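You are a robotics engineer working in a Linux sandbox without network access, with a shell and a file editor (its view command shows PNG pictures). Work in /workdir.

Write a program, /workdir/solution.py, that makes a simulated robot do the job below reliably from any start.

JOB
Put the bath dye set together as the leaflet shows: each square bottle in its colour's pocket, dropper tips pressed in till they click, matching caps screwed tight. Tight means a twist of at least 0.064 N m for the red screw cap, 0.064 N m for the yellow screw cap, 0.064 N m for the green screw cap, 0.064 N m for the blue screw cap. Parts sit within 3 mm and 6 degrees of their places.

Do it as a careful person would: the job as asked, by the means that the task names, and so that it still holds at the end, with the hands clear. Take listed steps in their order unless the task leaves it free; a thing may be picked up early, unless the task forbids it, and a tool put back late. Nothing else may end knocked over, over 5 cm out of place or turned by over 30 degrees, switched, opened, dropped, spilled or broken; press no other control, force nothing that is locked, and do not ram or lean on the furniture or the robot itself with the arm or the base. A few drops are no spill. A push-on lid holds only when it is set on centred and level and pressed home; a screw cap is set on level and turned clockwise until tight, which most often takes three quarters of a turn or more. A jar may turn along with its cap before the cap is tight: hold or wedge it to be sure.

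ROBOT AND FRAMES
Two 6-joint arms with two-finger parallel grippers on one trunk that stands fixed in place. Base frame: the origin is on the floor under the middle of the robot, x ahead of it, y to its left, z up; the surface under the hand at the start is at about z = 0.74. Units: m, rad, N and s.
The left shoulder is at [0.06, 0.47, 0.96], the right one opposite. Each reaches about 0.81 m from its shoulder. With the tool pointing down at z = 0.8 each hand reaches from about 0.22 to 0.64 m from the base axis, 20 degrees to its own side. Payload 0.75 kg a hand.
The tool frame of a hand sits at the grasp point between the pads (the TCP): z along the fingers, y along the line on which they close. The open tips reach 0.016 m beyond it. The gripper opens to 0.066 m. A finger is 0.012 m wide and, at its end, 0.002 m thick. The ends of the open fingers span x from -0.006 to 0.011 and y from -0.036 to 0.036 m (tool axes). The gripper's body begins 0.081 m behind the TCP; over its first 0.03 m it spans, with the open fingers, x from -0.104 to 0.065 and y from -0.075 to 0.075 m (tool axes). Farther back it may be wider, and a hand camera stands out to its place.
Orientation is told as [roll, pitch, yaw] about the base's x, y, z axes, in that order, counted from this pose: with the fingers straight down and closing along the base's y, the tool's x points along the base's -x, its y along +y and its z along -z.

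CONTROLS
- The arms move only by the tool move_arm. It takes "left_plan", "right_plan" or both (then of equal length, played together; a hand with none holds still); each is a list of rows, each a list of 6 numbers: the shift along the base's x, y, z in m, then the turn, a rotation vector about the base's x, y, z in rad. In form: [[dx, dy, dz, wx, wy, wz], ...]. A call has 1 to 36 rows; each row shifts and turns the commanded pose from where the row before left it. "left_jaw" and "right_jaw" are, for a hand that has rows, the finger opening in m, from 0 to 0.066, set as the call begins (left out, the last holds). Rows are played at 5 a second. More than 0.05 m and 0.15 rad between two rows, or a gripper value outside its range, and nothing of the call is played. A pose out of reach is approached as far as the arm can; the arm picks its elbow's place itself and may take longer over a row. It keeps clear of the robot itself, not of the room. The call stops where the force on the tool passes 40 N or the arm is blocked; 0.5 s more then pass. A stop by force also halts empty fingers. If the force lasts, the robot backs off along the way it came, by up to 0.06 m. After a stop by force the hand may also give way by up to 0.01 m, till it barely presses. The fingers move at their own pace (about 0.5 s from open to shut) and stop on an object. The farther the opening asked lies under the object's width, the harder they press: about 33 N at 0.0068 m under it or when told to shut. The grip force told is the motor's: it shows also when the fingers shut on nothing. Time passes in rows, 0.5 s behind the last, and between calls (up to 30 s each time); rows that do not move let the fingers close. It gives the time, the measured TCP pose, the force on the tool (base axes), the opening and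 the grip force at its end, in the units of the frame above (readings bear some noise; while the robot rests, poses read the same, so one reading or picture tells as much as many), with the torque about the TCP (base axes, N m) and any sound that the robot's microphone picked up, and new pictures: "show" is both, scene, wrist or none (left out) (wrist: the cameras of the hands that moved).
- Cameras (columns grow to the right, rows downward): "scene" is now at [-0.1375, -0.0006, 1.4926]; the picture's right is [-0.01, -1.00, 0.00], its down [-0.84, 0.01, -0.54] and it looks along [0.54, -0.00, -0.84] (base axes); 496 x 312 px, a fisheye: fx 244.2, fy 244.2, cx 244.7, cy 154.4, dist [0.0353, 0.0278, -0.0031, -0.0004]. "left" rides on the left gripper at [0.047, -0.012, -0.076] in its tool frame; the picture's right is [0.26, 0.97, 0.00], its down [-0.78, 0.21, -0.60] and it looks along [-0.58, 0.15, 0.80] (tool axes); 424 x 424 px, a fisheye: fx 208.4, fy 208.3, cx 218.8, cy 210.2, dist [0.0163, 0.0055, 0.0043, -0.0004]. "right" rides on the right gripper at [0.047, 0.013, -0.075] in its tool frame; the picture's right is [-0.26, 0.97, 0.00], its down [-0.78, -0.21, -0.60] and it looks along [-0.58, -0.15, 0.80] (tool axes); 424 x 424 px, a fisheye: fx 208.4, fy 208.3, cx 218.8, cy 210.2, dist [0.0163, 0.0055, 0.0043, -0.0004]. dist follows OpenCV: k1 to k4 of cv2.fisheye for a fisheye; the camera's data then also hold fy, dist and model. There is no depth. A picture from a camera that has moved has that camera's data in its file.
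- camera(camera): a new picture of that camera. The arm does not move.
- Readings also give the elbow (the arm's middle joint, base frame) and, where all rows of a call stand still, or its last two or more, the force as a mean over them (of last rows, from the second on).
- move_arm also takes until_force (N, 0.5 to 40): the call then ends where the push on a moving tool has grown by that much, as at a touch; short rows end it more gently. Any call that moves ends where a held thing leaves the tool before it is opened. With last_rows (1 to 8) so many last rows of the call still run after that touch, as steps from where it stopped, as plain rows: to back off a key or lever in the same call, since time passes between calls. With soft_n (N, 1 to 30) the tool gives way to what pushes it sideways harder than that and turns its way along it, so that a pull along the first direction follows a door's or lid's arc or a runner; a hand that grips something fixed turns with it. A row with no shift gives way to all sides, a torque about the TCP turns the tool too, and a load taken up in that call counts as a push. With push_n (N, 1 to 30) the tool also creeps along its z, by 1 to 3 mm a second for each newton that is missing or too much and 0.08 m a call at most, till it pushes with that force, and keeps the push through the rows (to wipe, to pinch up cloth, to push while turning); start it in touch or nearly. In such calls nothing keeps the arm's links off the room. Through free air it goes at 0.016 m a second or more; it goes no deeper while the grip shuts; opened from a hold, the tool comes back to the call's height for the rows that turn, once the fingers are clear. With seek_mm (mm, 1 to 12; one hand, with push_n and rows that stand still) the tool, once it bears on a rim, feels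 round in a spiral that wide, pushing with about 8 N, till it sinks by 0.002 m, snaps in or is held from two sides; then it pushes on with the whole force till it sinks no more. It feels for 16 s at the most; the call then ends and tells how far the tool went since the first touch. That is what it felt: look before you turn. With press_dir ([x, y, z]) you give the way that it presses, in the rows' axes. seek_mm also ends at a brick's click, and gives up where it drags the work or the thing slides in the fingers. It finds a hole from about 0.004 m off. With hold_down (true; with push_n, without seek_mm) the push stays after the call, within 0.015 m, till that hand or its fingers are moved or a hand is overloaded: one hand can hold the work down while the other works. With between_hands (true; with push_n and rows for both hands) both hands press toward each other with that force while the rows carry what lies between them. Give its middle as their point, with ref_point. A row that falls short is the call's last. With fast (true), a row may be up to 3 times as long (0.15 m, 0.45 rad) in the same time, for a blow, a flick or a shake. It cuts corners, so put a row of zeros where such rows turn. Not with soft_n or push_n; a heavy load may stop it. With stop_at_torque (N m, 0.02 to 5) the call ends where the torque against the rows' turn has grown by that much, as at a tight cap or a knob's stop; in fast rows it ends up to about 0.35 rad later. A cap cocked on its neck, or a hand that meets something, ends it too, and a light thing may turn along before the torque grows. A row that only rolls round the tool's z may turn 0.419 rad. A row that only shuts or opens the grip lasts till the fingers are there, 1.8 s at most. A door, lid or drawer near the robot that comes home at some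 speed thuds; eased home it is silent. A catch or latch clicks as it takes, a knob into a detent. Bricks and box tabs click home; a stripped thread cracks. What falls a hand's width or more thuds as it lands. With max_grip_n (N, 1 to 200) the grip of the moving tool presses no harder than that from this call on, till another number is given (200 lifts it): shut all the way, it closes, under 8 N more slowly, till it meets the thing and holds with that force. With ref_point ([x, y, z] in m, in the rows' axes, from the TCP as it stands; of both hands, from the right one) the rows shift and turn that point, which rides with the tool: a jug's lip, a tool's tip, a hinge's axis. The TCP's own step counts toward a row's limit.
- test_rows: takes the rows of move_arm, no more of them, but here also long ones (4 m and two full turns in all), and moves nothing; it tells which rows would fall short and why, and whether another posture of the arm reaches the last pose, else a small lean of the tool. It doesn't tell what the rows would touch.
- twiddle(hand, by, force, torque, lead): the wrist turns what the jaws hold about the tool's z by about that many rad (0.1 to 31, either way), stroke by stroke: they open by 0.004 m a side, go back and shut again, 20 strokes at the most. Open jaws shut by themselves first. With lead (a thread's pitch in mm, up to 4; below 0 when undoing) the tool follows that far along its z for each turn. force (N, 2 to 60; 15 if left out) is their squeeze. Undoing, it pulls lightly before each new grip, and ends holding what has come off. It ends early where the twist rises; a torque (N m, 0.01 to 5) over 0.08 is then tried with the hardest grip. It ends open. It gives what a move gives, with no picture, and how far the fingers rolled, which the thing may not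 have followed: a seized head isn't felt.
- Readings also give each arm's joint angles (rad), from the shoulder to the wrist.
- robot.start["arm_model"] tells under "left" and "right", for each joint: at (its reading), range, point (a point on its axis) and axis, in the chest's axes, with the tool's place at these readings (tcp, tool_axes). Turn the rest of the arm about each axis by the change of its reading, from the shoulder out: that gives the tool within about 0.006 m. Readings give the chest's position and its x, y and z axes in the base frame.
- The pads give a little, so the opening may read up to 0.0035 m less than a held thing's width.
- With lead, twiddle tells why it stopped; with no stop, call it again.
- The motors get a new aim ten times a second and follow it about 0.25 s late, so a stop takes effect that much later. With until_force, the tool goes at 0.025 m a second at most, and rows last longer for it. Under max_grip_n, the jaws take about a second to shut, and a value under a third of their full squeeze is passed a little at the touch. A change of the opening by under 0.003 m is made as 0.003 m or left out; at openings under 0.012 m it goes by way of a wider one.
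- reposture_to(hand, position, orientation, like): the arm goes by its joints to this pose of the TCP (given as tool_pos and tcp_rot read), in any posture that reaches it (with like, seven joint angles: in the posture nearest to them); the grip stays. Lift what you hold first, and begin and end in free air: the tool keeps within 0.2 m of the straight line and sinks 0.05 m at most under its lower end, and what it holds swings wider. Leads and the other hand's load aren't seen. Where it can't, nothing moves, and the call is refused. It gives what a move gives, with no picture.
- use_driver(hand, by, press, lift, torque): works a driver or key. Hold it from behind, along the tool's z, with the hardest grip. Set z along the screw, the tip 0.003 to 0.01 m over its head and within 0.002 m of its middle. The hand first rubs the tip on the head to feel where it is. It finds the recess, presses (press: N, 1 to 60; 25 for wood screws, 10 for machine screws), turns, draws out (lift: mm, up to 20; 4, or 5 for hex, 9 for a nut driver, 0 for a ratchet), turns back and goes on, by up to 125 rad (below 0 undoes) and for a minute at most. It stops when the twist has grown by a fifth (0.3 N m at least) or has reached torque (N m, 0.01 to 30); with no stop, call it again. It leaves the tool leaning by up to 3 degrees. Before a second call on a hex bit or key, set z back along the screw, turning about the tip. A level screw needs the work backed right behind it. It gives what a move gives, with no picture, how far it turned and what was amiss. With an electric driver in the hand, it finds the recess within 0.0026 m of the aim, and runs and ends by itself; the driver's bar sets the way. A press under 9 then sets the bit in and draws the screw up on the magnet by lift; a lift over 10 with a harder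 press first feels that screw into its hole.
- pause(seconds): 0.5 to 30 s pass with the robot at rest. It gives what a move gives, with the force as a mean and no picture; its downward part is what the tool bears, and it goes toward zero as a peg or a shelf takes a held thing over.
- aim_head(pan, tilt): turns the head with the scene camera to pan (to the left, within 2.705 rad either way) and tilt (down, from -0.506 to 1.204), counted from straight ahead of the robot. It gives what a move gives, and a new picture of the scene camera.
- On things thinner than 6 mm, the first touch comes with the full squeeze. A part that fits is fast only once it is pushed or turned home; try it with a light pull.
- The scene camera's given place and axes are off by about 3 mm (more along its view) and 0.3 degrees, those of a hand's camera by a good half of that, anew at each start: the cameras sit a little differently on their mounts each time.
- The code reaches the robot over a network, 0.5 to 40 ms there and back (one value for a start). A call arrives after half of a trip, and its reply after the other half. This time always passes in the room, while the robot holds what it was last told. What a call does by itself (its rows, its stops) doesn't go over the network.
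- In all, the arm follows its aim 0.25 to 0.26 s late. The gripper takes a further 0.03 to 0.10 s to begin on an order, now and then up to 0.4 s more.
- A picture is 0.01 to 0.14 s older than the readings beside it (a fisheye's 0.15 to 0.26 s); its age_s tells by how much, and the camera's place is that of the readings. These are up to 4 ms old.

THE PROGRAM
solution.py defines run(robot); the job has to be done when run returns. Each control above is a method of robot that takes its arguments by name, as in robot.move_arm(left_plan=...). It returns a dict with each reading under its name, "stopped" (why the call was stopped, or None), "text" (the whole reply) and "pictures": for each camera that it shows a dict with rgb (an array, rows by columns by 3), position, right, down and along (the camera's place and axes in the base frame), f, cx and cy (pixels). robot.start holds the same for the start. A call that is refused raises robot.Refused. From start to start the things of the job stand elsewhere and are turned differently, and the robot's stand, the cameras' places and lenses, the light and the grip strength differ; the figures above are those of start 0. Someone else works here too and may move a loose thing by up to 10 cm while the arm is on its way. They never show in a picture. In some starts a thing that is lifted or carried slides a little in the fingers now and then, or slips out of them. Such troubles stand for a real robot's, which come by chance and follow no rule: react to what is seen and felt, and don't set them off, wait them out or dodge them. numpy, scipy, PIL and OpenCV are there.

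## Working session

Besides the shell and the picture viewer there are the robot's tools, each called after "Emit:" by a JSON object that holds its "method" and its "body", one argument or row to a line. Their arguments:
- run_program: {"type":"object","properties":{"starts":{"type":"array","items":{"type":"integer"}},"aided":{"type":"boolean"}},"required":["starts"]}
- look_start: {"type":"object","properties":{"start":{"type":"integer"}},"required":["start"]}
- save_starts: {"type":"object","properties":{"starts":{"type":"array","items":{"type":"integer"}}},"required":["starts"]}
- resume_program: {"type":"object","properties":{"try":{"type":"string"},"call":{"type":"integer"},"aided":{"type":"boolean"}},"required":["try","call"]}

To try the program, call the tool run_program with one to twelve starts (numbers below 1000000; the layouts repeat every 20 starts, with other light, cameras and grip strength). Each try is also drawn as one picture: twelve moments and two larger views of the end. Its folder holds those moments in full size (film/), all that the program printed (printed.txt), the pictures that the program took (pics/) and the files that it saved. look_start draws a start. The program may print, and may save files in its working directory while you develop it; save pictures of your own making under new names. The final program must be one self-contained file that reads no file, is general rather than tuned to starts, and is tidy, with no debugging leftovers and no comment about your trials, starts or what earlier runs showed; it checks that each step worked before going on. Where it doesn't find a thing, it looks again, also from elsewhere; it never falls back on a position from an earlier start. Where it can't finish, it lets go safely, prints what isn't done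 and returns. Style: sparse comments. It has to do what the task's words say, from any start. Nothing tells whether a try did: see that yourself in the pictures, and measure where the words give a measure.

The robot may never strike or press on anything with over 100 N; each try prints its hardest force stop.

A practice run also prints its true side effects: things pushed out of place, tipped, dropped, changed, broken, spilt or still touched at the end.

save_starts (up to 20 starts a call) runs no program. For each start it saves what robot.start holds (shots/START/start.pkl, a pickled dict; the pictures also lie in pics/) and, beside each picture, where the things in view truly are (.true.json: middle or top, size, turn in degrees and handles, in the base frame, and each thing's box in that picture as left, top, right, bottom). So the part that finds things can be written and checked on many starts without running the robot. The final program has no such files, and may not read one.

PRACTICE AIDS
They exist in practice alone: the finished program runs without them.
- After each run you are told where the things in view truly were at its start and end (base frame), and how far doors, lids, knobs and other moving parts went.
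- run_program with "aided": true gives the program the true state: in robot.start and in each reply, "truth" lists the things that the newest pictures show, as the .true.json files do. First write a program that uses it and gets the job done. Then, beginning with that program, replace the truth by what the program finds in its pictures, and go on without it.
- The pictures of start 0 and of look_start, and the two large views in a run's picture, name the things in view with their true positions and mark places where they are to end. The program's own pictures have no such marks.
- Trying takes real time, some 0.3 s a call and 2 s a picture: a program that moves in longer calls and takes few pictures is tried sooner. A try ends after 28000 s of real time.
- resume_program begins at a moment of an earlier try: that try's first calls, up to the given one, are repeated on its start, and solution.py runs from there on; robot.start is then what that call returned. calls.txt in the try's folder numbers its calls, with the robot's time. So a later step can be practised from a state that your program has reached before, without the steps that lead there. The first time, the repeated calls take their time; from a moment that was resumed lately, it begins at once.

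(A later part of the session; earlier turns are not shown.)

View /workdir/view/a.png

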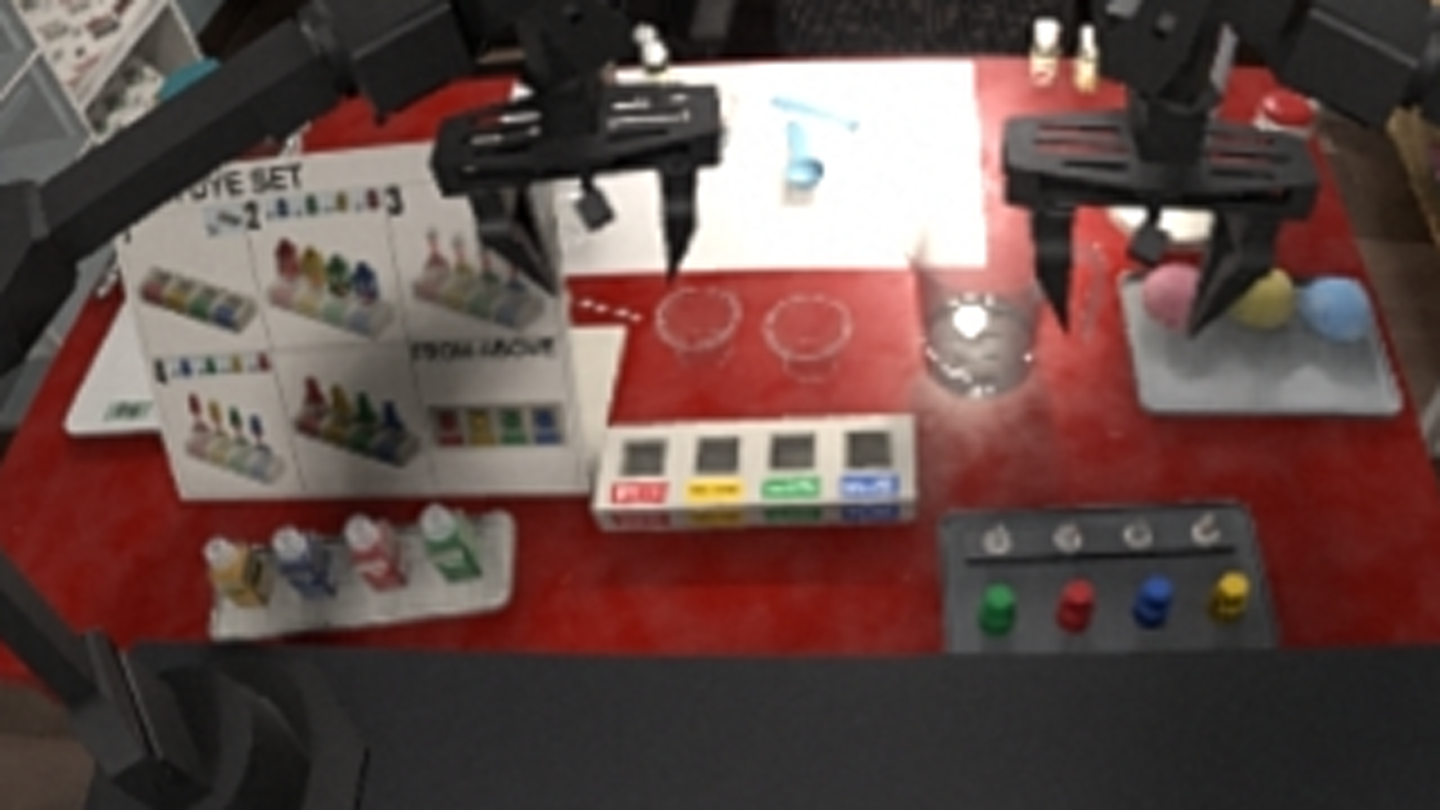

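View /workdir/view/b.png

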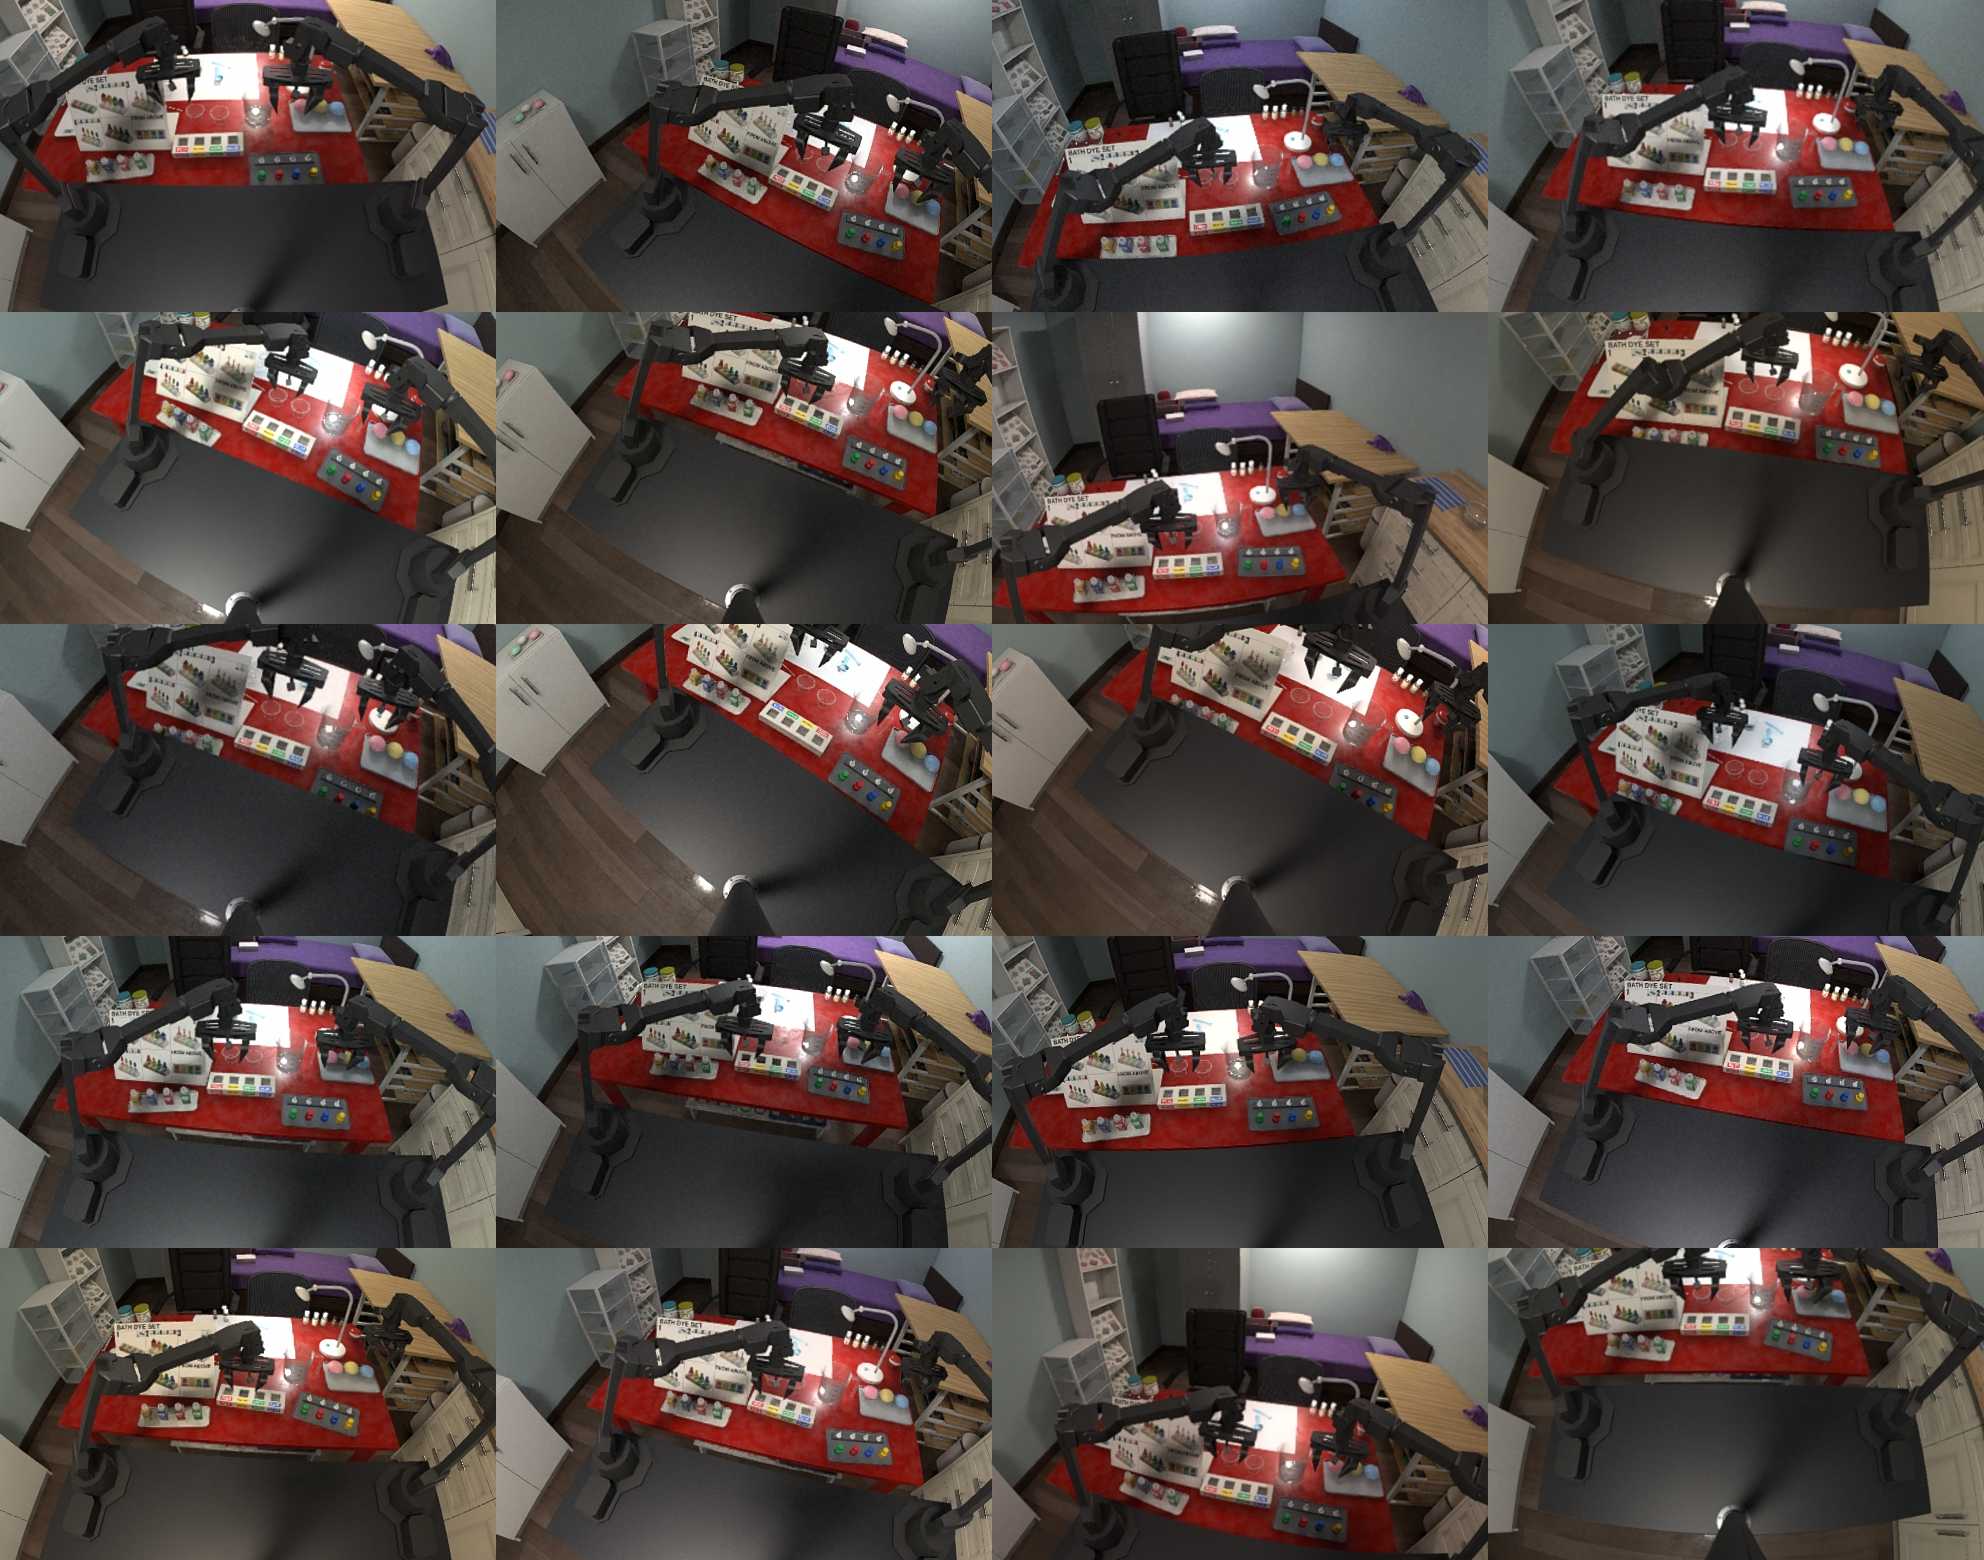

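```bash
cd /workdir && cat > tools/base.py <<'E'
import numpy as np, cv2, json, pickle
from scipy.spatial.transform import Rotation as Rot
R0=np.diag([-1.,1.,-1.])
def rot(rpy): return Rot.from_euler('xyz',rpy).as_matrix()@R0
def rpy(R): return Rot.from_matrix(R@R0).as_euler('xyz')
class Bot:
    def __init__(s,robot):
        s.r=robot; s.last=robot.start; s.cmd={}; s.log=[]
        for h in ('left','right'): s.cmd[h]=s.pose(h)
    def pose(s,h): return np.array(s.last[h+'_tool_pos']),rot(s.last[h+'_tcp_rot'])
    def rows(s,h,p,R,step=0.04,rs=0.13,n=None):
        p0,Q=s.cmd[h]; d=np.array(p)-p0; w=Rot.from_matrix(R@Q.T).as_rotvec()
        n=n or max(1,int(np.ceil(max(np.linalg.norm(d)/step,np.linalg.norm(w)/rs))))
        return [list(map(float,np.r_[d,w]/n))]*n
    def go(s,h,p,o=None,step=0.04,still=0,**k):
        R=s.cmd[h][1] if o is None else (rot(o) if np.ndim(o)==1 else o)
        rows=s.rows(h,p,R,step)+[[0]*6]*still
        s.last=s.r.move_arm(**{h+'_plan':rows},**k); s.cmd[h]=(np.array(p,float),R)
        s.rep(h); return s.last
    def rep(s,h):
        l=s.last; p,R=s.pose(h)
        print(f"{l['time_s']:.1f} {h} cmd {np.round(s.cmd[h][0],4)} err {np.round((p-s.cmd[h][0])*1000,1)} rot {np.round(np.degrees(Rot.from_matrix(R@s.cmd[h][1].T).as_rotvec()),1)} F {l[h+'_force']} M {l[h+'_moment']} gap {l[h+'_finger_gap']} g {l[h+'_grasp_force']} {l['stopped']}")
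        s.log.append((h,s.cmd[h],{k:v for k,v in l.items()}))
    def dump(s): pickle.dump(s.log,open('log.pkl','wb'))
def truth(st,name): return [t for t in (st['truth']['things'] if isinstance(st['truth'],dict) else st['truth']) if t['name']==name]
E
cat > tools/e1.py <<'E'
def run(robot):
    b=Bot(robot)
    print(robot.start['truth'])
    b.go('left',[0.27,0.42,1.0],[0,0,0],show='wrist')
    print(b.last['text'])
    b.go('left',[0.30,0.42,0.97],[0,-0.5,0],show='wrist')
    b.go('left',[0.36,0.36,0.97],[0,-0.4,0],show='wrist')
    b.go('left',[0.36,0.50,0.97],[0,-0.4,0],show='wrist')
    b.go('left',[0.288,0.435,0.92],[0,0,0],show='wrist')
    b.go('left',[0.288,0.435,0.86],[0,0,0],show='wrist')
    b.go('left',[0.288,0.435,0.92],[0,0,0])
    b.go('left',[0.378,0.127,0.90],[0,0,0],show='wrist')
    b.go('left',[0.378,0.157,0.82],[0,0,0],show='wrist')
    b.go('left',[0.378,0.157,0.95],[0,0,0])
    b.go('right',[0.28,-0.153,0.90],[0,0,0],show='wrist')
    b.go('right',[0.313,-0.124,0.82],[0,0,0],show='wrist')
    b.go('right',[0.313,-0.124,0.795],[0,0,0],show='wrist')
    b.go('right',[0.313,-0.124,0.83],[0,0,0])
    b.go('right',[0.25,-0.124,0.815],[0,0,0],show='wrist')
    b.go('right',[0.25,-0.124,0.95],[0,0,0],show='both')
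    print(b.last['text'])
    print([k for k in b.last])
    print([m for m in dir(robot) if not m.startswith('_')])
    b.dump()
E
cat tools/base.py tools/e1.py > solution.py
```

```text
(no output)
```

Emit:
{"method": "run_program", "body": {
  "starts": [0],
  "aided": true
}}

```text
start 0: the program ran to its end; ended at 20 s after 16 calls; force stops 0; side effects: none; picture: runs/003_start0/film.png
truly, at the start (base frame, m): dye stand middle [0.378, 0.127, 0.757], turned -88.0 degrees; red stock bottle middle [0.288, 0.435, 0.782], turned -79.0 degrees; yellow stock bottle middle [0.269, 0.565, 0.782], turned -87.0 degrees; green stock bottle middle [0.297, 0.369, 0.782], turned -78.0 degrees; blue stock bottle middle [0.278, 0.5, 0.782], turned -84.0 degrees; dropper tip middle [0.311, -0.068, 0.764], turned -88.0 degrees; red screw cap middle [0.25, -0.124, 0.764], turned -88.0 degrees; dropper tip middle [0.313, -0.124, 0.764], turned -88.0 degrees; yellow screw cap middle [0.255, -0.244, 0.764], turned -88.0 degrees; dropper tip middle [0.315, -0.18, 0.764], turned -88.0 degrees; green screw cap middle [0.247, -0.064, 0.764], turned -88.0 degrees; dropper tip middle [0.318, -0.236, 0.764], turned -88.0 degrees; blue screw cap middle [0.252, -0.184, 0.764], turned -88.0 degrees; cap tray middle [0.279, -0.153, 0.748], turned -88.0 degrees; measuring jug middle [0.515, -0.075, 0.812], turned -90.0 degrees; spare cup middle [0.515, 0.09, 0.763], turned -90.0 degrees
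truly, at the end (base frame, m): dye stand middle [0.378, 0.127, 0.757], turned -88.0 degrees; red stock bottle middle [0.288, 0.435, 0.782], turned -79.0 degrees; yellow stock bottle middle [0.269, 0.565, 0.782], turned -87.0 degrees; green stock bottle middle [0.297, 0.369, 0.782], turned -78.0 degrees; blue stock bottle middle [0.278, 0.5, 0.782], turned -84.0 degrees; dropper tip middle [0.311, -0.068, 0.764], turned -88.0 degrees; red screw cap middle [0.25, -0.124, 0.764], turned -88.0 degrees; dropper tip middle [0.313, -0.124, 0.764], turned -88.0 degrees; yellow screw cap middle [0.255, -0.244, 0.764], turned -88.0 degrees; dropper tip middle [0.315, -0.18, 0.764], turned -88.0 degrees; green screw cap middle [0.247, -0.064, 0.764], turned -88.0 degrees; dropper tip middle [0.318, -0.236, 0.764], turned -88.0 degrees; blue screw cap middle [0.252, -0.184, 0.764], turned -88.0 degrees; cap tray middle [0.279, -0.153, 0.748], turned -88.0 degrees; spare cup middle [0.515, 0.09, 0.763], turned -90.0 degrees; spare cup middle [0.53, 0.19, 0.763], turned -90.0 degrees
r [-2.7  5.3  1.1] rot [-0.3 -0.1  0.1] F [-4.3, 4.3, -0.2] M [-0.09, -0.05, 0.0] gap 0.0659 g 0.1 None
12.6 left cmd [0.378 0.157 0.82 ] err [-1.1  0.1  6.6] rot [-0.6 -0.5  0.2] F [0.5, -0.6, 2.6] M [0.09, 0.14, 0.0] gap 0.0659 g 0.0 None
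14.0 left cmd [0.378 0.157 0.95 ] err [ -3.1   3.2 -15.5] rot [1.1 1.3 0.1] F [-1.0, 0.9, -2.7] M [-0.07, -0.07, 0.05] gap 0.0659 g 0.1 None
15.5 right cmd [ 0.28  -0.153  0.9  ] err [-2.8 -1.   7.7] rot [ 0.3 -0.2  0.1] F [-0.5, 0.2, 1.9] M [-0.12, 0.03, 0.01] gap 0.0659 g 0.0 None
16.7 right cmd [ 0.313 -0.124  0.82 ] err [-6.5 -5.8  3.6] rot [-0.1  0.2  0.2] F [-2.9, -4.3, 0.8] M [-0.13, 0.07, 0.05] gap 0.0659 g 0.1 None
17.4 right cmd [ 0.313 -0.124  0.795] err [-3.3 -1.5  7.1] rot [ 0.5 -0.2  0.1] F [0.1, 0.2, 1.2] M [-0.1, 0.05, 0.06] gap 0.0659 g 0.1 None
18.2 right cmd [ 0.313 -0.124  0.83 ] err [ -7.8  -7.7 -11.7] rot [-1.2  1.1  0.1] F [-0.2, -0.8, -2.3] M [0.06, -0.06, 0.0] gap 0.0659 g 0.2 None
19.1 right cmd [ 0.25  -0.124  0.815] err [-2.5 -6.  -7.3] rot [-1.1  0.7  0.1] F [3.0, 4.6, -1.9] M [-0.1, 0.09, 0.03] gap 0.0659 g 0.2 None
20.5 right cmd [ 0.25  -0.124  0.95 ] err [ -3.7  -3.5 -11.9] rot [-1.1  0.8  0.2] F [-0.5, -0.5, -3.1] M [0.12, 0.0, -0.01] gap 0.0659 g 0.0 None
time_s: 20.5
left_tool_pos: [0.3755, 0.1596, 0.9381]
left_tcp_rot: [0.016, 0.019, 0.002]
left_force: [0.6, -1.3, -2.4]
left_moment: [-0.08, -0.05, 0.04]
left_finger_gap: 0.0659
left_grasp_force: 0.1
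left_joint angles: [0.777, 0.353, 0.0, 1.501, 0.003, 1.314, 0.777]
left_elbow: [0.1739, 0.3581, 1.2209]
right_tool_pos: [0.2463, -0.1275, 0.9381]
right_tcp_rot: [-0.019, 0.014, 0.003]
right_force: [-0.5, -0.5, -3.1]
right_moment: [0.12, 0.0, -0.01]
right_finger_gap: 0.0659
right_grasp_force: 0.0
right_joint angles: [1.072, 0.187, 0.0, 1.745, 0.003, 1.234, 1.065]
right_elbow: [0.1152, -0.3701, 1.244]
right joints allow a turn about the tool's z of: [1.92, -4.014]
chest position: [0.0001, -0.0, 0.9599]
chest axes: [[1.0, 0.0, 0.0], [0.0, 1.0, 0.0], [0.0, 0.0, 1.0]]
head pan, tilt: [-0.009, 1.002]
['stopped', 'text', 'time_s', 'left_tool_pos', 'left_tcp_rot', 'left_force', 'left_moment', 'left_finger_gap', 'left_grasp_force', 'left_joint angles', 'left_elbow', 'right_tool_pos', 'right_tcp_rot', 'right_force', 'right_moment', 'right_finger_gap', 'right_grasp_force', 'right_joint angles', 'right_elbow', "right joints allow a turn about the tool's z of", 'chest position', 'chest axes', 'head pan, tilt', 'truth', 'pictures']
['Refused', 'start']
```

```bash
cd /workdir && ls -R runs/003_start0 | head -80; cut -c1-220 runs/003_start0/printed.txt | head -40; cat runs/003_start0/calls.txt | cut -c1-200
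cat > tools/mont.py <<'E'
import sys,cv2,numpy as np
# mont.py out cols scale [flip] files...
out,cols,sc=sys.argv[1],int(sys.argv[2]),float(sys.argv[3]); fs=sys.argv[4:]
ims=[]
for f in fs:
    im=cv2.imread(f)
    if im.shape[0]==im.shape[1]: im=im[::-1,::-1].copy()
    im=cv2.resize(im,None,fx=sc,fy=sc,interpolation=cv2.INTER_CUBIC)
    cv2.putText(im,f.split('/')[-1][:-4],(5,15),0,0.5,(0,255,255),1); ims.append(im)
H=max(i.shape[0] for i in ims);W=max(i.shape[1] for i in ims)
ims=[np.pad(i,((0,H-i.shape[0]),(0,W-i.shape[1]),(0,0))) for i in ims]
while len(ims)%cols: ims.append(ims[0]*0)
cv2.imwrite(out,np.vstack([np.hstack(ims[i:i+cols]) for i in range(0,len(ims),cols)]))
E
```

```text
runs/003_start0:
calls.txt
film
film.png
log.pkl
pics
printed.txt
solution.py

runs/003_start0/film:
00_0s.png
01_0s.png
02_6s.png
03_6s.png
04_11s.png
05_11s.png
06_17s.png
07_17s.png
08_20s.png
09_20s.png
10_20s.png
11_20s.png

runs/003_start0/pics:
000_left.json
000_left.png
000_right.json
000_right.png
000_scene.json
000_scene.png
001_left.json
001_left.png
002_left.json
002_left.png
003_left.json
003_left.png
004_left.json
004_left.png
006_left.json
006_left.png
007_left.json
007_left.png
009_left.json
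009_left.png
011_left.json
011_left.png
013_right.json
013_right.png
014_right.json
014_right.png
016_right.json
016_right.png
018_right.json
018_right.png
019_right.json
019_right.png
019_scene.json
019_scene.png
[{'name': 'dye stand', 'centre': [0.378, 0.127, 0.757], 'size': [0.26, 0.084, 0.034], 'yaw': -88.0, 'tilt': 0, 'foot_top_z': [0.74, 0.774]}, {'name': 'red stock bottle', 'centre': [0.288, 0.435, 0.782], 'size': [0.034, 0
2.0 left cmd [0.27 0.42 1.  ] err [-1.1 -2.2  2.6] rot [-0.4  0.6 -0.1] F [3.6, -0.1, 1.9] M [0.04, 0.15, 0.03] gap 0.0659 g 0.1 None
time_s: 2.0
left_tool_pos: [0.2689, 0.4178, 1.0026]
left_tcp_rot: [-0.007, 0.01, -0.002]
left_force: [3.6, -0.1, 1.9]
left_moment: [0.04, 0.15, 0.03]
left_finger_gap: 0.0659
left_grasp_force: 0.1
left_joint angles: [0.237, -0.454, 0.0, 2.204, 0.009, 1.4, 0.232]
left_elbow: [-0.0161, 0.488, 1.256]
right_tool_pos: [0.2669, -0.1132, 1.0741]
right_tcp_rot: [-0.009, 0.003, 0.002]
right_force: [-1.4, -2.2, -1.3]
right_moment: [0.08, -0.06, -0.03]
right_finger_gap: 0.0659
right_grasp_force: 0.0
right_joint angles: [1.045, 0.192, 0.0, 1.276, 0.0, 1.684, 1.044]
right_elbow: [0.1181, -0.3701, 1.243]
left joints allow a turn about the tool's z of: [3.142, -2.793]
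chest position: [0.0001, -0.0, 0.9599]
chest axes: [[1.0, 0.0, 0.0], [0.0, 1.0, 0.0], [0.0, 0.0, 1.0]]
head pan, tilt: [-0.009, 1.002]
3.3 left cmd [0.3  0.42 0.97] err [-2.1  1.4  3.7] rot [-0.5  0.9 -0.4] F [3.1, -0.7, 2.5] M [0.03, 0.08, 0.03] gap 0.0659 g 0.0 None
4.5 left cmd [0.36 0.36 0.97] err [-5.2  5.3  2.6] rot [-0.4 -0.3 -0.6] F [-3.7, 0.5, -1.4] M [-0.05, -0.13, -0.05] gap 0.0659 g 0.0 None
5.9 left cmd [0.36 0.5  0.97] err [-1.1  0.9  1.3] rot [-0.8  0.3 -0.6] F [2.6, 0.2, -0.7] M [0.02, -0.12, -0.03] gap 0.0659 g 0.0 None
7.2 left cmd [0.288 0.435 0.92 ] err [0.8 2.3 6.8] rot [-0.8 -1.4  0.1] F [1.0, 0.4, 1.5] M [0.03, -0.14, -0.04] gap 0.0659 g 0.1 None
8.2 left cmd [0.288 0.435 0.86 ] err [-0.4  0.3  8.6] rot [-0.8 -0.7  0.1] F [0.9, -0.1, 3.0] M [0.04, 0.11, -0.06] gap 0.0659 g 0.1 None
9.1 left cmd [0.288 0.435 0.92 ] err [-6.8  0.9 -2.9] rot [-0.7  1.  -0.1] F [-1.2, -0.4, -3.6] M [0.0, -0.1, 0.03] gap 0.0659 g 0.0 None
11.5 left cmd [0.378 0.127 0.9  ] err [-2.7  5.3  1.1] rot [-0.3 -0.1  0.1] F [-4.3, 4.3, -0.2] M [-0.09, -0.05, 0.0] gap 0.0659 g 0.1 None
12.6 left cmd [0.378 0.157 0.82 ] err [-1.1  0.1  6.6] rot [-0.6 -0.5  0.2] F [0.5, -0.6, 2.6] M [0.09, 0.14, 0.0] gap 0.0659 g 0.0 None
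14.0 left cmd [0.378 0.157 0.95 ] err [ -3.1   3.2 -15.5] rot [1.1 1.3 0.1] F [-1.0, 0.9, -2.7] M [-0.07, -0.07, 0.05] gap 0.0659 g 0.1 None
15.5 right cmd [ 0.28  -0.153  0.9  ] err [-2.8 -1.   7.7] rot [ 0.3 -0.2  0.1] F [-0.5, 0.2, 1.9] M [-0.12, 0.03, 0.01] gap 0.0659 g 0.0 None
16.7 right cmd [ 0.313 -0.124  0.82 ] err [-6.5 -5.8  3.6] rot [-0.1  0.2  0.2] F [-2.9, -4.3, 0.8] M [-0.13, 0.07, 0.05] gap 0.0659 g 0.1 None
17.4 right cmd [ 0.313 -0.124  0.795] err [-3.3 -1.5  7.1] rot [ 0.5 -0.2  0.1] F [0.1, 0.2, 1.2] M [-0.1, 0.05, 0.06] gap 0.0659 g 0.1 None
18.2 right cmd [ 0.313 -0.124  0.83 ] err [ -7.8  -7.7 -11.7] rot [-1.2  1.1  0.1] F [-0.2, -0.8, -2.3] M [0.06, -0.06, 0.0] gap 0.0659 g 0.2 None
19.1 right cmd [ 0.25  -0.124  0.815] err [-2.5 -6.  -7.3] rot [-1.1  0.7  0.1] F [3.0, 4.6, -1.9] M [-0.1, 0.09, 0.03] gap 0.0659 g 0.2 None
20.5 right cmd [ 0.25  -0.124  0.95 ] err [ -3.7  -3.5 -11.9] rot [-1.1  0.8  0.2] F [-0.5, -0.5, -3.1] M [0.12, 0.0, -0.01] gap 0.0659 g 0.0 None
time_s: 20.5
left_tool_pos: [0.3755, 0.1596, 0.9381]
1 2.0 s move_arm
2 3.3 s move_arm
3 4.5 s move_arm
4 5.9 s move_arm
5 7.2 s move_arm
6 8.2 s move_arm
7 9.1 s move_arm
8 11.5 s move_arm
9 12.6 s move_arm
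10 14.0 s move_arm
11 15.5 s move_arm
12 16.7 s move_arm
13 17.4 s move_arm
14 18.2 s move_arm
15 19.1 s move_arm
16 20.5 s move_arm
```

View /workdir/runs/003_start0/film.png

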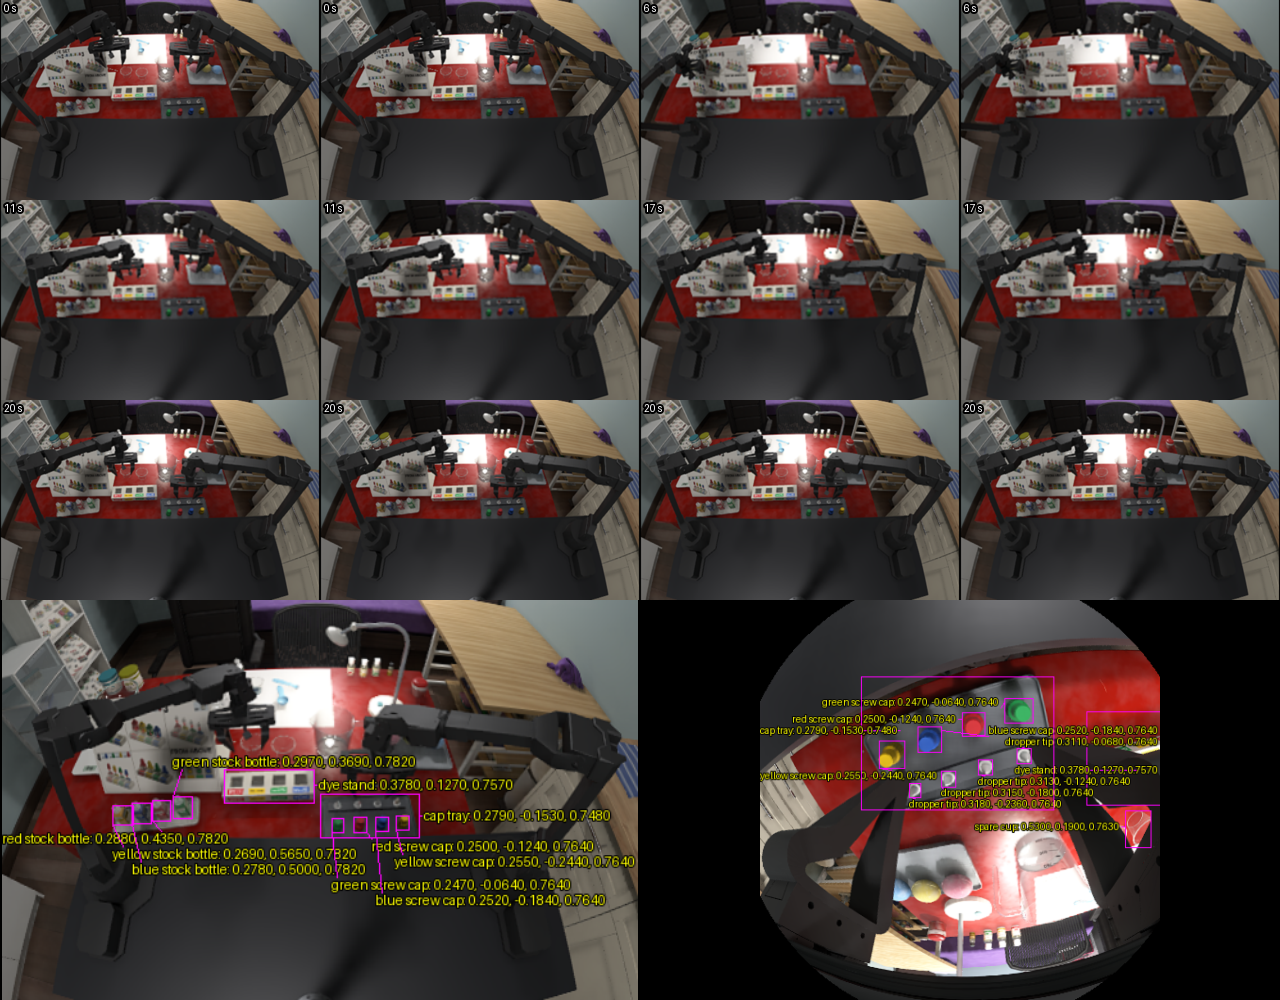

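```bash
cd /workdir && P=runs/003_start0/pics; python3 tools/mont.py view/a.png 2 2 $P/00[1-4]_left.png; python3 tools/mont.py view/b.png 2 2 $P/00[679]_left.png $P/011_left.png;  python3 tools/mont.py view/c.png 2 2 $P/01[3468]_right.png
```

```text
(no output)
```

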